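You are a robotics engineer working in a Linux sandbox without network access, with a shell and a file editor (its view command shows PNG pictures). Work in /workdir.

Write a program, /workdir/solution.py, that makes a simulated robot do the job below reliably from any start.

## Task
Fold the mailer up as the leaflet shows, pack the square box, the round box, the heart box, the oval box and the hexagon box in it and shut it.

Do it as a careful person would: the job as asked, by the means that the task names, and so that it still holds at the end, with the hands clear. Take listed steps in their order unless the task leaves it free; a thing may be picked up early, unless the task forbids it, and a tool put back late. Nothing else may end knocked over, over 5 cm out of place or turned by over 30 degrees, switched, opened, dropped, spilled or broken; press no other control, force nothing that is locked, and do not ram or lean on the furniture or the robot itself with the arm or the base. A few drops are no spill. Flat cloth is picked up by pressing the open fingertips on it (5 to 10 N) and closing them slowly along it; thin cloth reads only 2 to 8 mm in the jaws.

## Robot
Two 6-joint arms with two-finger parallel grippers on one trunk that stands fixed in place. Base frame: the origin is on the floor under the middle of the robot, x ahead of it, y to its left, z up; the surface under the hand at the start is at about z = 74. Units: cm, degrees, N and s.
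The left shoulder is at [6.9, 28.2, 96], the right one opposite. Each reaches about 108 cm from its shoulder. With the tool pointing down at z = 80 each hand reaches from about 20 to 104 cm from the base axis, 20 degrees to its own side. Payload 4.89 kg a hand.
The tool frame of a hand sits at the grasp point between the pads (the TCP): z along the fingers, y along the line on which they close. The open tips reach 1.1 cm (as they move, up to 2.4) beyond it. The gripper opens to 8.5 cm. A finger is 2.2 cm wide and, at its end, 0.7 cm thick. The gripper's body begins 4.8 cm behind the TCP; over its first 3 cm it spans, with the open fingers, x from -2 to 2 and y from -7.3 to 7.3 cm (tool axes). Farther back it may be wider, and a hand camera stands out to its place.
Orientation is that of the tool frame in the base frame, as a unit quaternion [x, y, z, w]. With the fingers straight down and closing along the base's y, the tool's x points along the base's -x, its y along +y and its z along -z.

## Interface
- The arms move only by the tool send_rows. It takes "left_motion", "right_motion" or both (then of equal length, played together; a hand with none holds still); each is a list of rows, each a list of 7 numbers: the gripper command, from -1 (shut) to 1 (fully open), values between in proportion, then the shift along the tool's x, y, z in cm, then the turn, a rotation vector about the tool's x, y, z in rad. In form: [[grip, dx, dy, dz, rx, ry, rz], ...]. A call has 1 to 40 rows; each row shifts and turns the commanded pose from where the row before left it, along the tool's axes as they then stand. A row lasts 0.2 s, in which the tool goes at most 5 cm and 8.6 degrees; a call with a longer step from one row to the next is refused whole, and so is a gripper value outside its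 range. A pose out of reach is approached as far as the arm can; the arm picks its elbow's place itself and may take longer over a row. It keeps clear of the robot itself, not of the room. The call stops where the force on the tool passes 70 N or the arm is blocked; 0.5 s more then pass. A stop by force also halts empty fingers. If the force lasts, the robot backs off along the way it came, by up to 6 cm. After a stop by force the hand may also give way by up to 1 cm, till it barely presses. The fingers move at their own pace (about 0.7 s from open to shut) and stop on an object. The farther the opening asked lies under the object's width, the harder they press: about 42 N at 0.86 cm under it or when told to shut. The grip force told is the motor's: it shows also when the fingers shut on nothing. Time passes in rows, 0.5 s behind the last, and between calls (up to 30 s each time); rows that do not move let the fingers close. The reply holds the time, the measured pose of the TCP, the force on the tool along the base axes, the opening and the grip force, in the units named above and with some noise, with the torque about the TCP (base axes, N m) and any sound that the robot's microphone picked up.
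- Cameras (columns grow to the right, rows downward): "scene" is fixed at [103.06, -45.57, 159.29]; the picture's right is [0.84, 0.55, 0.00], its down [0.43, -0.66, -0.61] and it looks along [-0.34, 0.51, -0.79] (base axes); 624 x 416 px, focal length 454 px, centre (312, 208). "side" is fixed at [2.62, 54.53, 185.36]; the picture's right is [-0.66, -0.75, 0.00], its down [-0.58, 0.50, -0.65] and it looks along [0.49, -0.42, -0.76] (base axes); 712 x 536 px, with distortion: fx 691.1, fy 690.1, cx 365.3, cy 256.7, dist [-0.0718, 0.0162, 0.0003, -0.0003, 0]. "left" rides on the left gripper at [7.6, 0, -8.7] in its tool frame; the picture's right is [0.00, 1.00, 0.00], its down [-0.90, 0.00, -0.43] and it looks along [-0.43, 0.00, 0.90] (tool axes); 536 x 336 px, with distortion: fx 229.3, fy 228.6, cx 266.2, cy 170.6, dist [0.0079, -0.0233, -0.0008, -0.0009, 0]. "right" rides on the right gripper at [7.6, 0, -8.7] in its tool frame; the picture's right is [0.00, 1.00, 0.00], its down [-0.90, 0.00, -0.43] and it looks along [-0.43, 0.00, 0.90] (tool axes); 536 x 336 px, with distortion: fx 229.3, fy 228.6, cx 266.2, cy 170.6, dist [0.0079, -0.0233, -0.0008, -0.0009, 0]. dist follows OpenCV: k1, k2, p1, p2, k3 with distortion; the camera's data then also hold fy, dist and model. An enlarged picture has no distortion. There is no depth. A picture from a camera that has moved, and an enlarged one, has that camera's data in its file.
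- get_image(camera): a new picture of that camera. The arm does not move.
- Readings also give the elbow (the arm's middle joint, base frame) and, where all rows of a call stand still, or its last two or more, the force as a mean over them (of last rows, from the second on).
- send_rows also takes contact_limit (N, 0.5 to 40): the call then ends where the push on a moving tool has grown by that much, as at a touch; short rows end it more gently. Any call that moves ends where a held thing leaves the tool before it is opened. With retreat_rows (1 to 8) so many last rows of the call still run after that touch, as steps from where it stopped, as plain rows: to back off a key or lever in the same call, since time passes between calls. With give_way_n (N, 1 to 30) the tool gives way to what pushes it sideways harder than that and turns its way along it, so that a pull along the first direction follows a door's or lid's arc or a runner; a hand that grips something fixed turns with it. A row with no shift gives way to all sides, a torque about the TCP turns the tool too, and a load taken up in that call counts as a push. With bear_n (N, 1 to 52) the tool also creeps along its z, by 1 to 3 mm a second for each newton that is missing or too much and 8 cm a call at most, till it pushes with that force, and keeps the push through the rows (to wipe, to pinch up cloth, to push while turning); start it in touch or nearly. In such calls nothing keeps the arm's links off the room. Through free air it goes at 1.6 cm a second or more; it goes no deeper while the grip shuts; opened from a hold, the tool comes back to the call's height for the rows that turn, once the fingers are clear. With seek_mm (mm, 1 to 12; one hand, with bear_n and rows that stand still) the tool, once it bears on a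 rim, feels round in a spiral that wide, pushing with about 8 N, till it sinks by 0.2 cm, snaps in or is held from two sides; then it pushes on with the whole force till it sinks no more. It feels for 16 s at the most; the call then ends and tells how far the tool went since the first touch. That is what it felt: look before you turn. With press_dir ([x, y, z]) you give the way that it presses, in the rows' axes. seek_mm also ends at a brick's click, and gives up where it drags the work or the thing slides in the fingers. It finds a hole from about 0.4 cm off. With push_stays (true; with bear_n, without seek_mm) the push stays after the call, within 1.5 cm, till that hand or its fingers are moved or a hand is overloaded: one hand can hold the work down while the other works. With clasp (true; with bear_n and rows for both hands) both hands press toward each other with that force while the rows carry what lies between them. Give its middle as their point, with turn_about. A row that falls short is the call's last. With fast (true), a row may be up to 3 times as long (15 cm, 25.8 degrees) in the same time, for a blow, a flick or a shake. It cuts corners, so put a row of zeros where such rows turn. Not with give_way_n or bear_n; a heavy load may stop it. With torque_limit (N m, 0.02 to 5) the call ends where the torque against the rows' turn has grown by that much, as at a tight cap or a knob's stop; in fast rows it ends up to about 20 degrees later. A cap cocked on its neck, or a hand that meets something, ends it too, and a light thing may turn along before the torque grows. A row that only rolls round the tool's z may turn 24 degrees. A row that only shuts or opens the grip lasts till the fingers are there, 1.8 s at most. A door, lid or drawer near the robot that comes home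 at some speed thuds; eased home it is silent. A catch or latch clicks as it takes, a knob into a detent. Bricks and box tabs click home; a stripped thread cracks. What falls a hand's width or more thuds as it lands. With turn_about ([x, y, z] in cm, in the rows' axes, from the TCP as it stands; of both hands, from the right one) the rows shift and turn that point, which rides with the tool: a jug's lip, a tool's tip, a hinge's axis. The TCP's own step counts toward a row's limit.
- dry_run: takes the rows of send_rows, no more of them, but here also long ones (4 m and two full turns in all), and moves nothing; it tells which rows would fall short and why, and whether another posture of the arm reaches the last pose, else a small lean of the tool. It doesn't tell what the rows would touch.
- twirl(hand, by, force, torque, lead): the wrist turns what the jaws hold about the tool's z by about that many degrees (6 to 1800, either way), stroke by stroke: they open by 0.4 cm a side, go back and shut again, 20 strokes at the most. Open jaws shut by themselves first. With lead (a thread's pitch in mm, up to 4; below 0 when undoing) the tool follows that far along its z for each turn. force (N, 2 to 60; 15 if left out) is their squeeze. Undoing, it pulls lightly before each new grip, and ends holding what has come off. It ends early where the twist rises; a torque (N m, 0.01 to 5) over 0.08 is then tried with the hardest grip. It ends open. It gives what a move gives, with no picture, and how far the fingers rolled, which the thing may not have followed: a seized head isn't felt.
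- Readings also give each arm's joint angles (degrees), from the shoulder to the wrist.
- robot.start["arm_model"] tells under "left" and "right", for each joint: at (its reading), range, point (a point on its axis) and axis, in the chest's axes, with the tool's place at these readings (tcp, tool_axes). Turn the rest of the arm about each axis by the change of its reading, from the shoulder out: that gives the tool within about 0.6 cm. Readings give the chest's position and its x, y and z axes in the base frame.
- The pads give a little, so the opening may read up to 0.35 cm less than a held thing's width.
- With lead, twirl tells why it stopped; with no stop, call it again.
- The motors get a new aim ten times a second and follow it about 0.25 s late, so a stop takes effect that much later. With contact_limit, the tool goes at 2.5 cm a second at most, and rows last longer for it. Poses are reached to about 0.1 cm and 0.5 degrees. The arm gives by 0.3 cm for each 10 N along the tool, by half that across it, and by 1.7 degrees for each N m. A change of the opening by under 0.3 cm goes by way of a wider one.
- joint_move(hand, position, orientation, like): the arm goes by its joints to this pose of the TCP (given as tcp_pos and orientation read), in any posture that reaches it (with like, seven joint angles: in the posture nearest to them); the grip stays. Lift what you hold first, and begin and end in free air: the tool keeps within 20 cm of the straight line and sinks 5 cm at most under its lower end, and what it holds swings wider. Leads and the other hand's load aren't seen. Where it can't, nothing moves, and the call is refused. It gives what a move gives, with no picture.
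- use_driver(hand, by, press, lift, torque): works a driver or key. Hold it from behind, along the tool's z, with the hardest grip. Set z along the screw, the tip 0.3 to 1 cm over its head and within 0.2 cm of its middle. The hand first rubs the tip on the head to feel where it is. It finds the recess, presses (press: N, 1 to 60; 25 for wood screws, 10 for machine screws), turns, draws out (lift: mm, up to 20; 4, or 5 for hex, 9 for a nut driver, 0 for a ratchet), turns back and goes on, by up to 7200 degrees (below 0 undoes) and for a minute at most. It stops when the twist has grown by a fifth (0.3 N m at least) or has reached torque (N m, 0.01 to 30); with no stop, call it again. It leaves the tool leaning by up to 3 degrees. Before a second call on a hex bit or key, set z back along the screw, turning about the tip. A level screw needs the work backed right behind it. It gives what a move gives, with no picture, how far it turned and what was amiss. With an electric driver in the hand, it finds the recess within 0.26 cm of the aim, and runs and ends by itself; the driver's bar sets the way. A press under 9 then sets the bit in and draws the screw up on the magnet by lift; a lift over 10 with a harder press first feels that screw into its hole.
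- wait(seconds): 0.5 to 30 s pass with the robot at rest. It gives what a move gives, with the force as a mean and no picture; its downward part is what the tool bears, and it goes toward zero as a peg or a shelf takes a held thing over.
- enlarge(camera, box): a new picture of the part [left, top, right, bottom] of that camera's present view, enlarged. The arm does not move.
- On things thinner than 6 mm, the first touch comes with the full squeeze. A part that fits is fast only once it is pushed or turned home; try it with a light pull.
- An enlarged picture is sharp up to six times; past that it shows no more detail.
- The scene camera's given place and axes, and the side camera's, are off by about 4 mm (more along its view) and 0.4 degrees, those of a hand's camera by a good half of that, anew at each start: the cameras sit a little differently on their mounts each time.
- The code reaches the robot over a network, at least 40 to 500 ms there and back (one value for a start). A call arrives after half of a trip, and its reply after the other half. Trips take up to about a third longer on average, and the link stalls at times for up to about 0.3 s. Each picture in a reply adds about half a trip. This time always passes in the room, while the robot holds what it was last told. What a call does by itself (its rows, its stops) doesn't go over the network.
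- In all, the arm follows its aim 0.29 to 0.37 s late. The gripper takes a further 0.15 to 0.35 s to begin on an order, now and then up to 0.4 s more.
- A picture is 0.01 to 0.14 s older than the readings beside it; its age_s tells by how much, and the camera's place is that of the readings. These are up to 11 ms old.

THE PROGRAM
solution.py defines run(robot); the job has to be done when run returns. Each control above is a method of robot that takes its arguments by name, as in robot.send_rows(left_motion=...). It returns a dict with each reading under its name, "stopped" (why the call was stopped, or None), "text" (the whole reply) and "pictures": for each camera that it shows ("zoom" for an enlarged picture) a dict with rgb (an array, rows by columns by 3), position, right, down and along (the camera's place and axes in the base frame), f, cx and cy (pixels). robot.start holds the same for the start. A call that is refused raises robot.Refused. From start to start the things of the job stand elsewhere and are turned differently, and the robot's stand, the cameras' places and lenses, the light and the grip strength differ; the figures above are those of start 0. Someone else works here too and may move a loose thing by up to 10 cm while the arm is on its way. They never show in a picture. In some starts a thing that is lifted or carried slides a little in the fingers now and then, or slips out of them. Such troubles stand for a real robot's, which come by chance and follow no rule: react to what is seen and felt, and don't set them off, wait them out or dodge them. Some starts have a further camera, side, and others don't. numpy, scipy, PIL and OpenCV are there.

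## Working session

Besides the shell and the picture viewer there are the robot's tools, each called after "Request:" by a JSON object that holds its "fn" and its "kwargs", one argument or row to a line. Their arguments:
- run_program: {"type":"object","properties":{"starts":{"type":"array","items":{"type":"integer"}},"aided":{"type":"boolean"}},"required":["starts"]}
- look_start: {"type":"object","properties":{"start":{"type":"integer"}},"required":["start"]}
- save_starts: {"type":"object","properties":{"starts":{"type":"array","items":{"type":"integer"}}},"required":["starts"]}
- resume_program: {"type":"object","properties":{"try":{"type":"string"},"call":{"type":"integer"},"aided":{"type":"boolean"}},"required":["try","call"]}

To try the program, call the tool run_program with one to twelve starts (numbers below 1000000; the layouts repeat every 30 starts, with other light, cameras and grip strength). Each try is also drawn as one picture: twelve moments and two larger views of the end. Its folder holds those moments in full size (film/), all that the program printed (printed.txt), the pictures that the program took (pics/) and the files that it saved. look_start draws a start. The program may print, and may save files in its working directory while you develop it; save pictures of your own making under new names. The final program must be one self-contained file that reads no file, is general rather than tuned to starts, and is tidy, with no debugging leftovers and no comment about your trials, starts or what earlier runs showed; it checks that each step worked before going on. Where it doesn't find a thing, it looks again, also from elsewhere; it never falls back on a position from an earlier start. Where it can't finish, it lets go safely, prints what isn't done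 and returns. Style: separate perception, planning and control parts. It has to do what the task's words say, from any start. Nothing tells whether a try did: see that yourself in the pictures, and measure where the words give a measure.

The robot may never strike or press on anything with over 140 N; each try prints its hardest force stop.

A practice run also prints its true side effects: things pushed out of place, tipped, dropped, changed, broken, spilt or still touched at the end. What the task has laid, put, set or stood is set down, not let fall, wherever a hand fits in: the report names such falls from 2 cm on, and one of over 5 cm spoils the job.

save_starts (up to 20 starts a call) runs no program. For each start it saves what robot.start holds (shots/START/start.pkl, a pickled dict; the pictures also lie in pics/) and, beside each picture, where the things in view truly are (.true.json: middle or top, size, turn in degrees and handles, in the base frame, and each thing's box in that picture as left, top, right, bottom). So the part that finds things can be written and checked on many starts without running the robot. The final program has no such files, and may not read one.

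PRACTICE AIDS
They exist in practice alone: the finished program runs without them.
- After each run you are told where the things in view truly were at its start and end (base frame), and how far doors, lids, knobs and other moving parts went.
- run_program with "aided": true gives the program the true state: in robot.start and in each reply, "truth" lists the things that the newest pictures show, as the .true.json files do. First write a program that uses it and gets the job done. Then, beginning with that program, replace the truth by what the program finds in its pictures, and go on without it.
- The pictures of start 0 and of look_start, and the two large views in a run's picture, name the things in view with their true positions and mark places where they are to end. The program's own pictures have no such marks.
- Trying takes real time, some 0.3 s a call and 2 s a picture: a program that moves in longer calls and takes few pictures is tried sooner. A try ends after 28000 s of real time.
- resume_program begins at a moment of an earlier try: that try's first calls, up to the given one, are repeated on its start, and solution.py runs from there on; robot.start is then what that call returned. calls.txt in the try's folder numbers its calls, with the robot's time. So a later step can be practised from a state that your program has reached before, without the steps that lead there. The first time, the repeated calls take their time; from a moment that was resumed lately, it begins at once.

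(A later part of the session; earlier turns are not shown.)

View /workdir/pics/m.png

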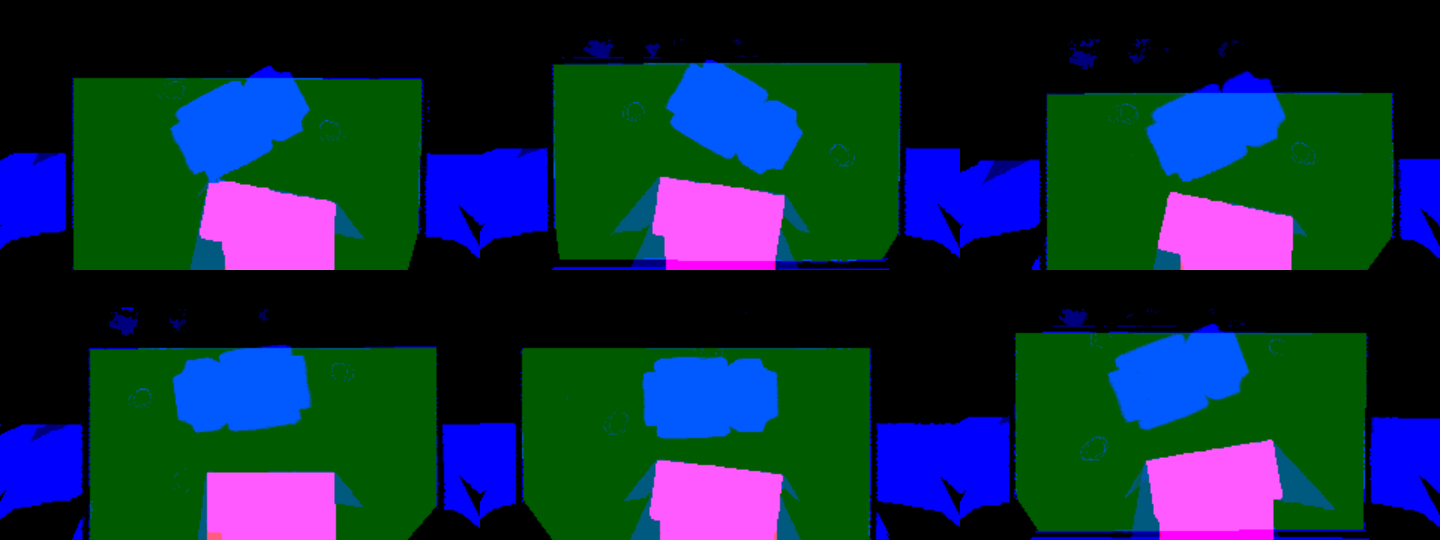

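```bash
cd /workdir && ls -la . src dev && cat src/a_model.py
```

```text
.:
total 68
drwxr-xr-x  8 agent agent  4096 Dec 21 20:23 .
drwxr-xr-x 22 root  root   4096 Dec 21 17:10 ..
-rw-r--r--  1 agent agent   572 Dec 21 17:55 build.py
drwxr-xr-x  2 agent agent  4096 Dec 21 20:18 dev
-rw-r--r--  1 agent agent   572 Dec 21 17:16 mont.py
drwxr-xr-x  2 agent agent  4096 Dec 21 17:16 pics
drwxr-xr-x 50 agent agent  4096 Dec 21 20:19 runs
drwxr-xr-x 22 agent agent  4096 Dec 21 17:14 shots
-rw-r--r--  1 agent agent 11820 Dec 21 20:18 solution.py
drwxr-xr-x  2 agent agent  4096 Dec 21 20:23 src
drwxr-xr-x  3 agent agent  4096 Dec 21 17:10 start0
-rw-r--r--  1 agent agent  1544 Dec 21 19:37 tmp1.py
-rw-r--r--  1 agent agent   814 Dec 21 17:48 tmp2.py
-rw-r--r--  1 agent agent  1936 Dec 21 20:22 tmp3.py
-rw-r--r--  1 agent agent  1756 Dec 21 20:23 tv.py

dev:
total 76
drwxr-xr-x 2 agent agent 4096 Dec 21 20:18 .
drwxr-xr-x 8 agent agent 4096 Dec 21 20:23 ..
-rw-r--r-- 1 agent agent  467 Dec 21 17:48 camu.py
-rw-r--r-- 1 agent agent  824 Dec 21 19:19 ck.py
-rw-r--r-- 1 agent agent  788 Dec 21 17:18 e1.py
-rw-r--r-- 1 agent agent  906 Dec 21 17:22 e2.py
-rw-r--r-- 1 agent agent 1354 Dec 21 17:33 e3.py
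-rw-r--r-- 1 agent agent  681 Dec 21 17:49 e4.py
-rw-r--r-- 1 agent agent  512 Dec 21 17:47 e5.py
-rw-r--r-- 1 agent agent  853 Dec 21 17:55 e6.py
-rw-r--r-- 1 agent agent 7531 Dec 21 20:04 e7.py
-rw-r--r-- 1 agent agent 2270 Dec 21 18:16 e8.py
-rw-r--r-- 1 agent agent 1171 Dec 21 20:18 e9.py
-rw-r--r-- 1 agent agent 1661 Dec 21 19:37 kin.py
-rw-r--r-- 1 agent agent 4503 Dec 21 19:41 lib0.py
-rw-r--r-- 1 agent agent 5295 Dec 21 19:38 lib1.py

src:
total 32
drwxr-xr-x 2 agent agent  4096 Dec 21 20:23 .
drwxr-xr-x 8 agent agent  4096 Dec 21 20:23 ..
-rw-r--r-- 1 agent agent  5810 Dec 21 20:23 a_model.py
-rw-r--r-- 1 agent agent 15176 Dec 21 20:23 b_perception.py
"""Fold a die-cut mailer, pack five small boxes in it and shut it.

The parts are: the model of the things, perception (hand cameras), planning
(where to work and how to grasp), control (the two arms) and the job's steps.
Units are cm, degrees and N.  The mailer's own frame has its origin under the
middle of its floor, x across, y toward the lid and z up from the table.
"""
from collections import namedtuple

import cv2
import numpy as np
from scipy.ndimage import distance_transform_edt, map_coordinates
from scipy.optimize import least_squares
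from scipy.spatial.transform import Rotation


# =============================================================================
# Model
# =============================================================================

TABLE = 74.0        # height of the work surface
CARD = 0.3          # thickness of the card
X, Y, Z = np.eye(3)


class Failure(Exception):
    """A step could not be brought to its end."""


def vec(*values):
    return np.array(values, float)


def unit(v):
    return np.asarray(v, float) / np.linalg.norm(v)


def sind(angle):
    return np.sin(np.radians(angle))


def cosd(angle):
    return np.cos(np.radians(angle))


def turn(axis, angle):
    return Rotation.from_rotvec(unit(axis) * np.radians(angle)).as_matrix()


def wrap(angle):
    return (angle + 180) % 360 - 180


class Frame:
    """A frame on the table; mirrored if need be, so that its x points away from the robot."""

    def __init__(self, x, y, yaw, mirrored=False):
        self.pose = vec(x, y, yaw)
        self.mirrored = mirrored
        self.origin = vec(x, y, TABLE)
        self.axes = turn(Z, yaw) @ np.diag([1., -1. if mirrored else 1., 1.])

    def at(self, pose):
        return Frame(*pose, self.mirrored)

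    def world(self, points):
        return np.asarray(points, float) @ self.axes.T + self.origin

    def local(self, points):
        return (np.asarray(points, float) - self.origin) @ self.axes


Panel = namedtuple('Panel', 'parent hinge outward outline')

FLOOR_X, FLOOR_Y = 9.15, 7.15       # half size of the floor, to its creases
WALL = 4.12                         # height of the walls
EAR_Y = 6.87                        # creases of the ears
ROLL_Y = -11.58                     # middle of the double crease on the front wall
LID_X, LID_Y, FLAP_Y = 8.7, FLOOR_Y + WALL, 24.58
TUCK = 3.3                          # depth of the lid's wings and flap


def _panels():
    def both(half):
        return np.array(half + [(-x, y) for x, y in reversed(half)])

    panels = {
        'floor': Panel(None, None, None, both([(FLOOR_X, -FLOOR_Y), (FLOOR_X, FLOOR_Y)])),
        'front wall': Panel('floor', -FLOOR_Y * Y, -Y, both([(9.3, -11.25), (9.3, -FLOOR_Y)])),
        'wall top': Panel('front wall', -11.25 * Y, -Y, both([(9.0, -11.92), (9.0, -11.25)])),
        'inner wall': Panel('wall top', -11.92 * Y, -Y, both([
            (3.15, -15.9), (3.6, -16.24), (6.35, -16.24), (6.9, -15.9), (8.55, -15.9), (8.85, -11.92)])),
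        'back wall': Panel('floor', FLOOR_Y * Y, Y, both([(9.25, FLOOR_Y), (9.25, LID_Y)])),
        'lid': Panel('back wall', LID_Y * Y, Y, both([(LID_X, LID_Y), (LID_X, FLAP_Y)])),
        'flap': Panel('lid', FLAP_Y * Y, Y, both([(8.1, FLAP_Y), (7.05, 27.8)])),
    }
    for place, s in (('near', -1), ('far', 1)):
        side, mirror = place + ' side', vec(s, 1)
        panels[side] = Panel('floor', s * FLOOR_X * X, s * X, mirror * [
            (FLOOR_X, -EAR_Y), (13.27, -EAR_Y), (13.27, EAR_Y), (FLOOR_X, EAR_Y)])
        panels[place + ' front ear'] = Panel(side, -EAR_Y * Y, -Y, mirror * [
            (9.55, -12.2), (12.05, -12.2), (13.08, -10.3), (13.08, -EAR_Y), (9.55, -EAR_Y)])
        panels[place + ' back ear'] = Panel(side, EAR_Y * Y, Y, mirror * [
            (9.55, EAR_Y), (13.08, EAR_Y), (13.08, 9.65), (12.05, 11.6), (9.55, 11.6)])
        panels[place + ' wing'] = Panel('lid', s * LID_X * X, s * X, mirror * [
            (LID_X, 11.8), (9.57, 12.1), (10.4, 12.75), (11.3, 13.9), (12, 15.3), (12, 22.45), (LID_X, 23.7)])
    return panels


PANELS = _panels()
BLANK_MIDDLE = vec(0, 6, 0)


def panel_poses(frame, angles):
    """For each panel, the rotation and shift that take it from the flat blank into the room."""
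    poses = {}
    for name, panel in PANELS.items():
        if panel.parent is None:
            poses[name] = frame.axes, frame.world([0, 0, CARD / 2])
        else:
            axes, origin = poses[panel.parent]
            fold = turn(np.cross(panel.outward, Z), angles.get(name, 0))
            poses[name] = axes @ fold, origin + axes @ (panel.hinge - fold @ panel.hinge)
    return poses


# A grip is the direction in which the jaws close, the width there and the point to hold.
Grip = namedtuple('Grip', 'angle width point')
Shape = namedtuple('Shape', 'outline height period grips hue hue_range saturation')


def _arc(middle, radii, first, last, count):
    angles = np.linspace(first, last, count)
    return np.c_[cosd(angles), sind(angles)] * radii + middle


def _grips(angles, width):
    return [Grip(angle, width, vec(0, 0)) for angle in angles]


BOXES = {
    'square box': Shape(_arc(0, 2.97, 45, 315, 4), 3.0, 90, _grips((0, 90), 4.2), 140, 35, 0.2),
    'round box': Shape(_arc(0, 2.2, 0, 345, 24), 3.0, 1, _grips(range(0, 180, 15), 4.4), 48, 10, 0.48),
    'heart box': Shape(
        np.r_[[(-2.2, -2.2)], _arc((0.73, -0.73), 1.47, -90, 90, 9), _arc((-0.73, 0.73), 1.47, 0, 180, 9)],
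        2.6, 360, [Grip(0, 4.4, vec(0, -0.5)), Grip(90, 4.4, vec(-0.5, 0))], -4, 17, 0.35),
    'oval box': Shape(_arc(0, (2.7, 1.8), 0, 345, 24), 2.8, 180, _grips((90,), 3.6), 280, 38, 0.2),
    'hexagon box': Shape(_arc(0, 2.5, 0, 300, 6), 3.0, 60, _grips((30, 90, 150), 4.33), 23, 9, 0.53),
}
BOX_RADIUS = 2.8    # a circle this wide holds any of them
```

```bash
cd /workdir && cat src/b_perception.py
```

```text
# =============================================================================
# Perception
# =============================================================================

FINGERS_IN_VIEW = np.array([    # what the open gripper hides of its camera's picture
    (0, 294), (28, 270), (86, 264), (136, 214), (158, 199), (186, 197), (197, 208), (197, 246), (174, 300),
    (218, 311), (314, 311), (358, 300), (335, 246), (337, 200), (372, 197), (392, 211), (448, 266),
    (506, 272), (536, 305), (536, 336), (0, 336)])
MOUNT_SPREAD = vec(0.25, 0.25, 0.35, 0.25, 0.25, 0.25)     # how far off a hand camera may sit


class Camera:
    """What is learnt about one camera: its colour cast and the error of its mount."""

    def __init__(self, name):
        self.name = name
        self.gain = None
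        self.mount = np.zeros(6)

    def balance(self, rgb):
        if self.gain is None:
            low, high = rgb.min(-1), rgb.max(-1)
            pale = (low > 0.7 * high) & (high < 252)
            white = rgb[pale & (low >= np.percentile(low[pale], 90))].mean(0)
            self.gain = (white.mean() / white).astype(np.float32)
        return rgb * self.gain


class View:
    """One picture, freed of distortion and colour cast."""

    def __init__(self, camera, picture):
        self.camera = camera
        self.given_place = vec(*picture['position'])
        self.given_axes = np.array([picture['right'], picture['down'], picture['along']], float)
        self.focal = vec(picture['f'], picture.get('fy', picture['f']))
        self.centre = vec(picture['cx'], picture['cy'])
        rgb = np.asarray(picture['rgb'], np.float32)
        valid = np.ones(rgb.shape[:2], np.float32)
        if camera.name in ('left', 'right'):
            cv2.fillPoly(valid, [FINGERS_IN_VIEW], 0)
        if picture.get('dist') is not None:
            lens = np.diag([*self.focal, 1.])
            lens[:2, 2] = self.centre
            rgb, valid = (cv2.undistort(image, lens, vec(*picture['dist'])) for image in (rgb, valid))
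        self.valid = valid > 0.99
        rgb = camera.balance(cv2.GaussianBlur(rgb, (0, 0), 0.7))
        self.whiteness = rgb.min(-1)
        self.hue, self.saturation, self.value = cv2.split(cv2.cvtColor(rgb, cv2.COLOR_RGB2HSV))
        self.card = self.valid & (self.saturation < 0.13) & (self.value > 45)
        self.mat = self.coloured(212, 22, 0.13)

    def coloured(self, hue, hue_range, saturation):
        return (self.valid & (np.abs(wrap(self.hue - hue)) < hue_range)
                & (self.saturation > saturation) & (self.value > 15))

    def pose(self):
        mount = self.camera.mount
        tilt = Rotation.from_rotvec(mount[3:], degrees=True).as_matrix()
        return self.given_place + mount[:3] @ self.given_axes, tilt @ self.given_axes

    def project(self, points):
        place, axes = self.pose()
        seen = (points - place) @ axes.T
        return seen[..., :2] / np.maximum(seen[..., 2:], 0.5) * self.focal + self.centre

    def on_level(self, pixels, z):
        """Where the rays of these pixels meet the level z."""
        place, axes = self.pose()
        rays = (pixels - self.centre) / self.focal @ axes[:2] + axes[2]
        return place + rays * (z - place[2]) / np.minimum(rays[..., 2:], -1e-3)

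    def paint(self, polygons):
        """Mask of the pixels that these polygons in the room cover."""
        mask = np.zeros(self.valid.shape, np.uint8)
        for polygon in polygons:
            cv2.fillPoly(mask, [np.round(self.project(polygon) * 16).astype(np.int32)], 1, shift=4)
        return mask > 0


def sample(image, pixels, order=0):
    return map_coordinates(image.astype(np.float32), [pixels[..., 1], pixels[..., 0]], order=order)


class TableMap:
    """The table seen from straight above, put together from several views."""

    CELL = 0.5
    CORNER = vec(40, -80)
    SIZE = (180, 320)
    RIM = 2.0       # bare wood around the mat

    def __init__(self, views):
        cells = np.stack(np.indices(self.SIZE), -1)
        self.xy = cells * self.CELL + self.CORNER
        points = np.dstack([self.xy, np.full(self.SIZE, TABLE)])
        self.seen, self.card, self.mat = (
            sum(sample(getattr(view, layer), view.project(points)) for view in views)
            for layer in ('valid', 'card', 'mat'))
        mat = cv2.morphologyEx((self.mat > 0.6 * self.seen).astype(np.uint8), cv2.MORPH_OPEN, np.ones((5, 5)))
        count, labels, stats, _ = cv2.connectedComponentsWithStats(mat)
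        wide = [i for i in range(1, count) if stats[i, cv2.CC_STAT_AREA] * self.CELL ** 2 > 300]
        if not wide:
            raise Failure('the table is not in view')
        mat = np.isin(labels, wide)
        hull = cv2.convexHull(cv2.findNonZero(mat.astype(np.uint8)))
        self.top = cv2.fillConvexPoly(np.zeros(self.SIZE, np.uint8), hull, 1) > 0
        self.edge = self._near_edge(mat)
        self.leaflet_distance = None

    def _near_edge(self, mat):
        """The x of the table's edge that faces the robot."""
        columns = np.flatnonzero(mat.any(0))
        first = mat.argmax(0)[columns]
        first = first[np.abs(first - np.percentile(first, 25)) <= 2]
        return self.CORNER[0] + (first.mean() - 0.5) * self.CELL - self.RIM

    def paint(self, polygons):
        mask = np.zeros(self.SIZE, np.uint8)
        for polygon in polygons:
            cells = (polygon[:, :2] - self.CORNER) / self.CELL
            cv2.fillPoly(mask, [np.round(cells[:, ::-1] * 16).astype(np.int32)], 1, shift=4)
        return mask > 0

    def distance(self, mask):
        """Map of the distance to the nearest cell of a mask."""
        return distance_transform_edt(~mask) * self.CELL if mask.any() else np.full(self.SIZE, 99.)

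    def read(self, layer, points):
        cells = (np.asarray(points)[..., :2] - self.CORNER) / self.CELL
        values = map_coordinates(layer.astype(float), cells.reshape(-1, 2).T, order=1, mode='nearest')
        return values.reshape(cells.shape[:-1])

    def mark_leaflet(self, frame):
        """Whatever else is white on the table is the leaflet on its stand."""
        away = self.distance(self.paint(flat_blank(frame))) > 1.5
        white = self.top & away & (self.card > 0) & (self.mat == 0)
        white = cv2.morphologyEx(white.astype(np.uint8), cv2.MORPH_OPEN, np.ones((3, 3)))
        self.leaflet_distance = self.distance(cv2.morphologyEx(white, cv2.MORPH_CLOSE, np.ones((15, 15))) > 0)

    def find_blank(self):
        """Rough frame of the flat blank: the place and turn at which its outline fits best."""
        share = (2 * self.card - self.seen) / np.maximum(self.seen, 1)
        half, spot = 56, self.CORNER + 56 * self.CELL
        share = np.pad(share.astype(np.float32), half)
        best = (0.6, None)
        for yaw in range(-90, 270, 3):
            offset = turn(Z, yaw)[:2] @ BLANK_MIDDLE
            inside = self.paint(flat_blank(Frame(*(spot - offset), yaw)))[:2 * half, :2 * half]
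            depth = distance_transform_edt(inside)
            band = inside & (depth < 6)
            ring = ~inside & (distance_transform_edt(~inside) < 4)
            pattern = (band / band.sum() - ring / ring.sum()) / 2
            scores = cv2.matchTemplate(share, pattern.astype(np.float32), cv2.TM_CCORR)
            cell = np.unravel_index(scores.argmax(), scores.shape)
            if scores[cell] > best[0]:
                mirrored = yaw > 90
                place = self.CORNER + vec(*cell) * self.CELL - offset
                best = scores[cell], Frame(*place, yaw - 180 * mirrored, mirrored)
        return best[1]


def flat_blank(frame):
    return [frame.world(np.c_[panel.outline, np.zeros(len(panel.outline))]) for panel in PANELS.values()]


def _edge_points(outline, spacing=0.4):
    """Points along a panel's edges, with the edges' directions and outward normals."""
    points, tangents = [], []
    for a, b in zip(outline, np.roll(outline, -1, 0)):
        count = int(np.linalg.norm(b - a) / spacing)
        for i in range(1, count):
            points.append(a + (b - a) * i / count)
            tangents.append(unit(b - a))
    points, tangents = (np.c_[v, np.zeros(len(v))] for v in (np.array(points), np.array(tangents)))
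    sense = np.sign(cv2.contourArea(outline.astype(np.float32), oriented=True))
    return points, tangents, sense * np.cross(tangents, Z)


EDGES = {name: _edge_points(panel.outline) for name, panel in PANELS.items()}


def _face(view, pose):
    """Offset from a panel's middle plane to the face that the camera sees."""
    axes, origin = pose
    return np.sign((view.pose()[0] - origin) @ axes[:, 2]) * CARD / 2 * Z


def silhouette(view, frame, angles):
    polygons = []
    for name, pose in panel_poses(frame, angles).items():
        outline = PANELS[name].outline
        polygons.append((np.c_[outline, np.zeros(len(outline))] + _face(view, pose)) @ pose[0].T + pose[1])
    return cv2.morphologyEx(view.paint(polygons).astype(np.uint8), cv2.MORPH_CLOSE, np.ones((5, 5))) > 0


def _match_edges(view, frame, angles, reach):
    """Pair points of the mailer's silhouette with the card's edges in the picture."""
    cover = silhouette(view, frame, angles)
    steps = np.arange(-reach - 1, reach + 1.25, 0.5)
    matches, expected = [], 0
    for name, pose in panel_poses(frame, angles).items():
        flat, tangents, outward = EDGES[name]
        flat = flat + _face(view, pose)
        pixels, ahead, beyond = (view.project(p @ pose[0].T + pose[1])
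                                 for p in (flat, flat + 0.1 * tangents, flat + 0.1 * outward))
        normals = (ahead - pixels)[:, ::-1] * (1, -1)
        normals /= np.linalg.norm(normals, axis=1, keepdims=True) + 1e-9
        normals *= np.sign(((beyond - pixels) * normals).sum(1, keepdims=True))
        lines = pixels[:, None] + steps[:, None] * normals[:, None]
        usable = sample(view.valid, lines).all(1)
        for margin in (2.5, 5):
            usable &= sample(cover, pixels + margin * normals) == 0
        profile = sample(view.whiteness, lines, 1)
        drop = profile[:, :-2] - profile[:, 2:]
        inside = sample(view.card, lines[:, 1:-1] - 2.5 * normals[:, None])
        strength = inside * drop / (profile[:, :-2] + 10)
        peak = steps[1:-1][(strength * (1 - 0.3 * np.abs(steps[1:-1]) / reach)).argmax(1)]
        weights = np.maximum(drop, 0) ** 2 * (np.abs(steps[1:-1] - peak[:, None]) <= 2)
        offsets = weights @ steps[1:-1] / (weights.sum(1) + 1e-9)
        found = usable & (strength.max(1) > 0.07)
        expected += usable.sum()
        if found.any():
            matches.append((view, name, flat[found], normals[found],
                            (pixels + offsets[:, None] * normals)[found]))
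    return matches, expected


def fit_mailer(views, frame, angles, free=(), calibrate=False):
    """Fit the mailer's place, the free hinges and, if asked, the cameras' mounts to the views.

    Returns the frame, the angles and the share of the silhouette that lies on edges of card.
    """
    cameras = list({view.camera.name: view.camera for view in views}.values()) if calibrate else []
    first = np.r_[frame.pose, [angles[name] for name in free], *[camera.mount for camera in cameras]]
    prior = np.r_[first[:3 + len(free)], np.zeros(6 * len(cameras))]
    spread = np.r_[3, 3, 10, [3] * len(free), np.tile(MOUNT_SPREAD / 4, len(cameras))]

    def unpack(values):
        for camera, mount in zip(cameras, values[3 + len(free):].reshape(-1, 6)):
            camera.mount = mount.copy()
        return frame.at(values[:3]), {**angles, **dict(zip(free, values[3:]))}

    def gaps(values, matches):
        poses = panel_poses(*unpack(values))
        return np.concatenate([[]] + [
            ((view.project(flat @ poses[name][0].T + poses[name][1]) - pixels) * normals).sum(1)
            for view, name, flat, normals, pixels in matches])

    values = first
    for reach in (12, 8, 4, 3):
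        found = [_match_edges(view, *unpack(values), reach) for view in views]
        matches = [match for some, _ in found for match in some]
        scale = reach / 4

        def errors(trial):
            gap = gaps(trial, matches) / scale
            return np.r_[scale * np.sign(gap) * np.sqrt(np.log1p(gap ** 2)), (trial - prior) / spread]

        values = least_squares(errors, values, max_nfev=12).x
    hits = (np.abs(gaps(values, matches)) < 1.5).sum()
    return *unpack(values), hits / max(sum(count for _, count in found), 40)


def hinge_angle(views, frame, angles, name):
    """Rough angle of one hinge: that at which the silhouette covers the card best."""
    def score(angle):
        total = -0.3 * abs(angle - angles[name])
        for view in views:
            cover = silhouette(view, frame, {**angles, name: angle})
            total += 2 * (cover & view.card).sum() - (cover & view.valid).sum()
        return total

    return max(range(0, 125, 5), key=score)


def _box_faces(shape, pose, floor):
    ring = Frame(*pose).world(np.c_[shape.outline, np.full(len(shape.outline), floor)])
    top = ring + shape.height * Z
    sides = np.stack([ring, np.roll(ring, 1, 0), np.roll(top, 1, 0), top], 1)
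    return [top, *sides]


def _fit_box(view, shape, blob, floor):
    """Place and turn at which an upright box covers the blob best, and how well it does."""
    def middle(mask):
        return view.on_level(vec(columns.mean(), rows.mean()), TABLE + floor + shape.height / 2)[:2]

    goal = middle(blob)

    def trial(yaw):
        place = goal
        for _ in range(2):
            cover = view.paint(_box_faces(shape, (*place, yaw), floor))
            if not cover.any():
                return 0, None
            place = place + goal - middle(cover)
        cover = view.paint(_box_faces(shape, (*place, yaw), floor))
        return (cover & blob).sum() / (cover | blob).sum(), vec(*place, yaw)

    best = max(map(trial, range(0, shape.period, 12)), key=lambda result: result[0])
    if best[1] is not None and shape.period > 1:
        best = max(map(trial, best[1][2] + np.arange(-8, 9, 2)), key=lambda result: result[0])
    return best


def find_box(view, name, table, floor=0.):
    """How well the box shows in this view (0 to 1) and its x, y and turn."""
    shape = BOXES[name]
    mask = view.coloured(shape.hue, shape.hue_range, shape.saturation)
    ground = view.on_level(np.c_[columns, rows], TABLE)
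    mask[rows, columns] = table.read(table.distance(table.top), ground) < table.RIM - 0.5 + 2 * (shape.hue < 90)
    mask = cv2.morphologyEx(mask.astype(np.uint8), cv2.MORPH_OPEN, np.ones((3, 3)))
    mask = cv2.morphologyEx(mask, cv2.MORPH_CLOSE, np.ones((5, 5)))
    best = 0, None
    for contour in cv2.findContours(mask, cv2.RETR_EXTERNAL, cv2.CHAIN_APPROX_SIMPLE)[0]:
        area = cv2.contourArea(view.on_level(contour[:, 0], TABLE + 1.5)[:, :2].astype(np.float32))
        if 7 < area < 70:
            blob = cv2.drawContours(np.zeros_like(mask), [contour], 0, 1, cv2.FILLED) > 0
            best = max(best, _fit_box(view, shape, blob, floor), key=lambda result: result[0])
    return best
```

```bash
cd /workdir && cat dev/lib0.py dev/lib1.py
```

```text
import time
import numpy as np, cv2
from scipy.spatial.transform import Rotation as Rot
np.set_printoptions(precision=2,suppress=True,linewidth=200)
def rot(axis,deg):
    a=np.array(axis,float); return Rot.from_rotvec(a/np.linalg.norm(a)*np.radians(deg)).as_matrix()
X,Y,Z=np.eye(3)
DOWN=np.diag([-1.,1,-1])
class Arms:
    def __init__(s,robot):
        s.r=robot; s.last=robot.start; s.p={}; s.R={}; s.g={}; s.n=0; s.M=np.eye(3); s.c=np.zeros(3); s.watch=None; s.strict=True; s.truth=None
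        for h in('left','right'):
            s.sync(h); s.g[h]=float(np.clip(s.last[h+'_opening']/4.25-1,-1,1))
    def loc(s,p): return s.M.T@(p-s.c)
    def W(s,x,y,z): return s.c+s.M@[x,y,z]
    def meas(s,h): return np.array(s.last[h+'_tcp_pos']),Rot.from_quat(s.last[h+'_orientation']).as_matrix()
    def sync(s,h): s.p[h],s.R[h]=s.meas(h)
    def F(s,h): return np.array(s.last[h+'_wrist_force'])
    def dense(s,h,way,step,turn):
        out=[]; p,R,g=s.p[h],s.R[h],s.g[h]
        for w in way:
            p1=p if w[0] is None else np.array(w[0],float); R1=R if len(w)<2 or w[1] is None else w[1]; g=g if len(w)<3 or w[2] is None else w[2]
            rv=Rot.from_matrix(R.T@R1).as_rotvec()
            n=max(1,int(np.ceil(max(np.linalg.norm(p1-p)/step,np.degrees(np.linalg.norm(rv))/turn)-1e-6)))
            for i in range(1,n+1): out.append((p+(p1-p)*i/n,R@Rot.from_rotvec(rv*i/n).as_matrix(),g))
            p,R=p1,R1
        return out
    def go(s,left=None,right=None,step=4.,turn=8.,say=True,**kw):
        P={h:s.dense(h,w,step,turn) for h,w in(('left',left),('right',right)) if w}
        n=max(map(len,P.values()))
        for h in P: P[h]+= [P[h][-1]]*(n-len(P[h]))
        for k in range(0,n,40):
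            a={}
            for h in P:
                rows=[]
                for p,R,g in P[h][k:k+40]:
                    rows.append([float(g),*map(float,s.R[h].T@(p-s.p[h])),*map(float,Rot.from_matrix(s.R[h].T@R).as_rotvec())])
                    s.p[h],s.R[h],s.g[h]=p,R,g
                a[h+'_motion']=rows
            t=time.time(); s.last=s.r.send_rows(**a,**kw); s.n+=1
            if say:
                for h in P:
                    p,R=s.meas(h)
                    print(f"[{s.n}] t={s.last['t']:.1f} {h[0]} p={s.loc(p)} err={s.M.T@(p-s.p[h])} re={np.degrees(np.linalg.norm(Rot.from_matrix(R@s.R[h].T).as_rotvec())):.1f} F={s.M.T@s.F(h)} o={s.last[h+'_opening']}", [l[:260] for l in s.last['text'].split('\n') if not l.startswith(('left_','right_','t:','chest','left joints allow','right joints allow'))] or '')
                if s.watch: s.angles(s.last.get('truth'),s.watch)
            msg=[l[:300] for l in s.last['text'].split('\n') if not l.startswith(('left_','right_','t:','chest','left joints allow','right joints allow'))]
            if msg and not say: print(f'[{s.n}]',msg)
            for h in P:
                e=np.linalg.norm(s.meas(h)[0]-s.p[h])
                if e>.5+np.linalg.norm(s.F(h))/14 and not s.last['stopped']:
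                    print('SHORT',h,s.loc(s.meas(h)[0]),s.loc(s.p[h]))
                    if s.strict: raise RuntimeError('short')
                    s.sync(h)
            if s.last['stopped']:
                if 'held thing' not in s.last['stopped'] and 'contact_limit' not in kw: raise RuntimeError(s.last['stopped'])
                for h in('left','right'): s.sync(h)
                break
        return s.last
    def dry(s,h,way):
        rows=[]; p,R=s.p[h],s.R[h]
        for w in way:
            rows.append([-1.,*map(float,R.T@(w[0]-p)),*map(float,Rot.from_matrix(R.T@w[1]).as_rotvec())]); p,R=w[0],w[1]
        s.n+=1; r=s.r.dry_run(**{h+'_motion':rows}); return r
    def pic(s,cam):
        s.n+=1; r=s.r.get_image(camera=cam); s.truth=r.get('truth'); return r['pictures'][cam]
    def zoom(s,cam,P,half=15):
        c=s.cams[cam]; d=np.array(P)-c['position']; z=d@c['along']; u=d@c['right']/z*c['f']+c['cx']; v=d@c['down']/z*c['f']+c['cy']; k=half/z*c['f']
        H,W=c['rgb'].shape[:2]
        s.n+=1; r=s.r.enlarge(camera=cam,box=[max(0,int(u-k)),max(0,int(v-k*.67)),min(W,int(u+k)),min(H,int(v+k*.67))]); s.truth=r.get('truth'); return r['pictures']['zoom']
    def angles(s,truth=None,only=None):
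        T=truth or s.truth or []
        print('   ',' '.join(sorted(''.join(w[0] for w in t['name'].split()[1:])+'='+str(t['now']) for t in T if 'now' in t and (not only or any(o in t['name'] for o in only)))),*[f"{s.loc(np.array(t['centre']))} {t['yaw']} {t['tilt']}" for t in T if t['name']=='mailer'])
TIP=2.39; HW=1.1
sind=lambda a:np.sin(np.radians(a)); cosd=lambda a:np.cos(np.radians(a))
V=lambda *a:np.array(a,float)
class Job(Arms):
    def setup(s):
        s.cams={k:{a:(b if a!='rgb' else np.zeros(b.shape[:2]+(0,))) for a,b in v.items()} for k,v in s.r.start.get('pictures',{}).items()}
        s.LID,s.FRONT='left','right'
    def locate(s,cam=None):
        if cam: s.pic(cam); T=s.truth
        else: T=s.last['truth']
        T={t['name']:t for t in T}
        m=T['mailer']; s.c=V(*m['centre'][:2],74); yaw=m['yaw']
        for n in('mailer lid','mailer back wall','mailer front wall','mailer wall top'):
            if n in T and abs(T[n]['now'])<60:
                d=np.array(T[n]['centre'][:2])-s.c[:2]
                if np.hypot(*d)>15: yaw=np.degrees(np.arctan2(d[1],d[0]))-90; break
        s.M=rot(Z,yaw); print('located',s.c,yaw)
    def ori(s,cam,lean=None,deg=0):
        x=V(cam[0],cam[1],0); x/=np.linalg.norm(x); z=-Z
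        if deg:
            Q=rot(np.cross(Z,V(lean[0],lean[1],0)),deg); x,z=Q@x,Q@z
        x,z=s.M@x,s.M@z
        return np.c_[x,np.cross(z,x),z]
    def at(s,q,R,pt=(0,0,TIP),g=None): return (s.W(*q)-R@np.array(pt,float),R,g)
    def mv(s,h,way,**kw): return s.go(**{h:way},**kw)
    def still(s,h,n=2,**kw): return s.mv(h,[(None,)]*n,**kw)
    def tip(s,h): p,R=s.meas(h); return s.loc(p+R@[0,0,TIP])
    def up(s,h,z=9):
        q=s.loc(s.p[h]+s.R[h]@[0,0,TIP]); return (s.p[h]+Z*max(0,z-q[2]),)
    def hold(s,h,xy,side,deg=25,z=.3,force=40,lx=0):
        R=s.ori((lx,side),(lx,side),deg); pt=(HW,0,TIP)
        s.mv(h,[s.up(h),s.at((*xy,9),R,pt,-1),s.at((*xy,z+1),R,pt)],say=0)
        s.mv(h,[s.at((*xy,z-force/50),R,pt),(None,),(None,)],step=.7,say=0)
        for i in range(4):
            e=s.F(h)-force*Z
            if abs(e[2])<force*.15 and np.hypot(*e[:2])<4: break
            s.mv(h,[(s.p[h]+e/[50,50,33],),(None,),(None,)],say=0)
        print('hold',i,s.M.T@s.F(h),s.tip(h))
    def low(s,R,lead=None):
        """tip point: middle of the lowest edge, or low corner on the face that looks along lead (mailer frame)"""
        Q=s.M.T@R; sg=lambda v:0 if abs(v)<.02 else np.sign(v)
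        px=-sg(Q[2,0])*HW; py=-sg(Q[2,1])*.75
        if lead is not None: px=np.sign(Q[:,0]@lead)*HW
        return V(px,py,TIP)
    def lift(s,h,H,n,L,R,top=42,pre=13,tries=3):
        H,n=V(*H,0),V(*n,0); pt=s.low(R,-n); e=lambda r,z: s.at(H+n*r+Z*z,R,pt); S=[(None,)]*2
        def tip(): p,Q=s.meas(h); q=s.loc(p+Q@pt)-H; return V(q@n,q[2])
        s.mv(h,[s.up(h),e(L+.7,9)[:2]+(-1,),e(L+.7,1)],say=0)
        r,z=L+.7,-.2
        for k in range(3):
            s.mv(h,[e(r,z)]+S,step=.5,say=0); fz=s.F(h)[2]
            if fz>3.5 or tip()[1]<-.25: break
            z-=(6-fz)/30
        print('   down',k,z,tip(),fz)
        r=L-.3
        for k in range(6):
            s.mv(h,[e(r,z)]+S,step=.4,say=0); f=s.F(h)@s.M@n; fz=s.F(h)[2]
            print('   in',k,V(r,z),tip(),V(f,fz))
            if abs(f-pre-1)<2.5 and fz<5.5 and (fz>1.5 or tip()[1]<-.1): break
            r+=np.clip((f-pre-1)/28,-.4,.4); z+=np.clip((fz-4)/30,-.15,.15)*(tip()[1]>-.25)
        a=L-.5
        s.mv(h,[e(r-a+a*cosd(t),z+a*sind(t)) for t in np.linspace(0,top+4,8)[1:]]+S,step=.7); print('   top',tip())
        ok=s.F(h)@s.M@n>3
        s.mv(h,[e(L+.5,a*sind(top)),e(L+.5,.2)],step=1.5)
        return ok or (tries>1 and s.lift(h,H[:2],n[:2],L,R,top,pre+2,tries-1))
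    def fold(s,h,H,n,L,R,deg,hold=4,a0=22):
        H,n=V(*H,0),V(*n,0); pt=s.low(R,-n); e=lambda r,z: s.at(H+n*(r-.2)+Z*z,R,pt)
        P=lambda a,z: e(L*cosd(a)+.15*sind(a),z)
        r=L-.8
        Q=lambda a: e(r*cosd(a)+.15*sind(a),.15+r*sind(a)-.15*cosd(a))
        way=[P(a0,.2),P(35,.27*L),P(45,.44*L),P(55,.58*L),P(70,.68*L)]+[Q(a) for a in np.linspace(90,deg,int((deg-90)/8)+2)]
        s.mv(h,way,step=.6,say=0); s.still(h,2); s.mv(h,[(None,)]*int(hold*5-3))
        s.mv(h,[Q(a) for a in np.linspace(deg,90,4)]+[e(L*.6,L-.6),e(L*.6+.5,L+2)],step=1.5)
    def ear(s,h,sx,sy,R,deg=140,hold=4):
        H=V(sx*9.65,sy*6.85,0); r=3.7; Q=s.M.T@R
        def e(a,r=r):
            u=V(-sx*sind(a),sy*cosd(a),0); n=V(sx*cosd(a),sy*sind(a),0)
            pt=V(-np.clip(3*n@Q[:,0],-1,1)*HW,-np.clip(3*n@Q[:,1],-1,1)*.85,TIP)
            return s.at(H+u*r+n*.15+Z*1.9,R,pt)
        p=e(0); o=s.M@V(sx*2.2,0,0)
        s.mv(h,[s.up(h),(p[0]+o+Z*7.4,R,-1),(p[0]+o,)],say=0)
        s.mv(h,[e(a) for a in np.linspace(0,deg,15)]+[(None,)]*int(hold*5),step=1)
        s.mv(h,[e(a) for a in np.linspace(deg,65,5)]+[(e(65)[0]+Z*7,)],step=1.5)
    def drag(s,c1,yaw1):
        L,F=s.LID,s.FRONT; c0=s.c.copy(); y0=np.degrees(np.arctan2(s.M[1,0],s.M[0,0]))
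        def both(z):
            o={}
            for h,y,sd in((F,-3,-1),(L,19,1)):
                R=s.ori((0,sd),(0,sd),20); o[h]=s.at((0,y,z),R,s.low(R),-1)
            return o
        s.go(**{h:[both(8)[h],both(1)[h]] for h in(L,F)},say=0)
        s.go(**{h:[both(-.15)[h],(None,),(None,)] for h in(L,F)},step=.6)
        W={L:[],F:[]}
        for t in np.linspace(0,1,16)[1:]:
            s.c=c0+(c1-c0)*t; s.M=rot(Z,y0+(yaw1-y0)*t)
            for h,w in both(-.15).items(): W[h].append(w)
        s.go(**W,step=1.2)
        s.go(**{h:[both(8)[h]] for h in(L,F)})
def tipz(w): return TIP+5.715*(np.sqrt(1-(w/11.43-.105)**2)-cosd(6))
```

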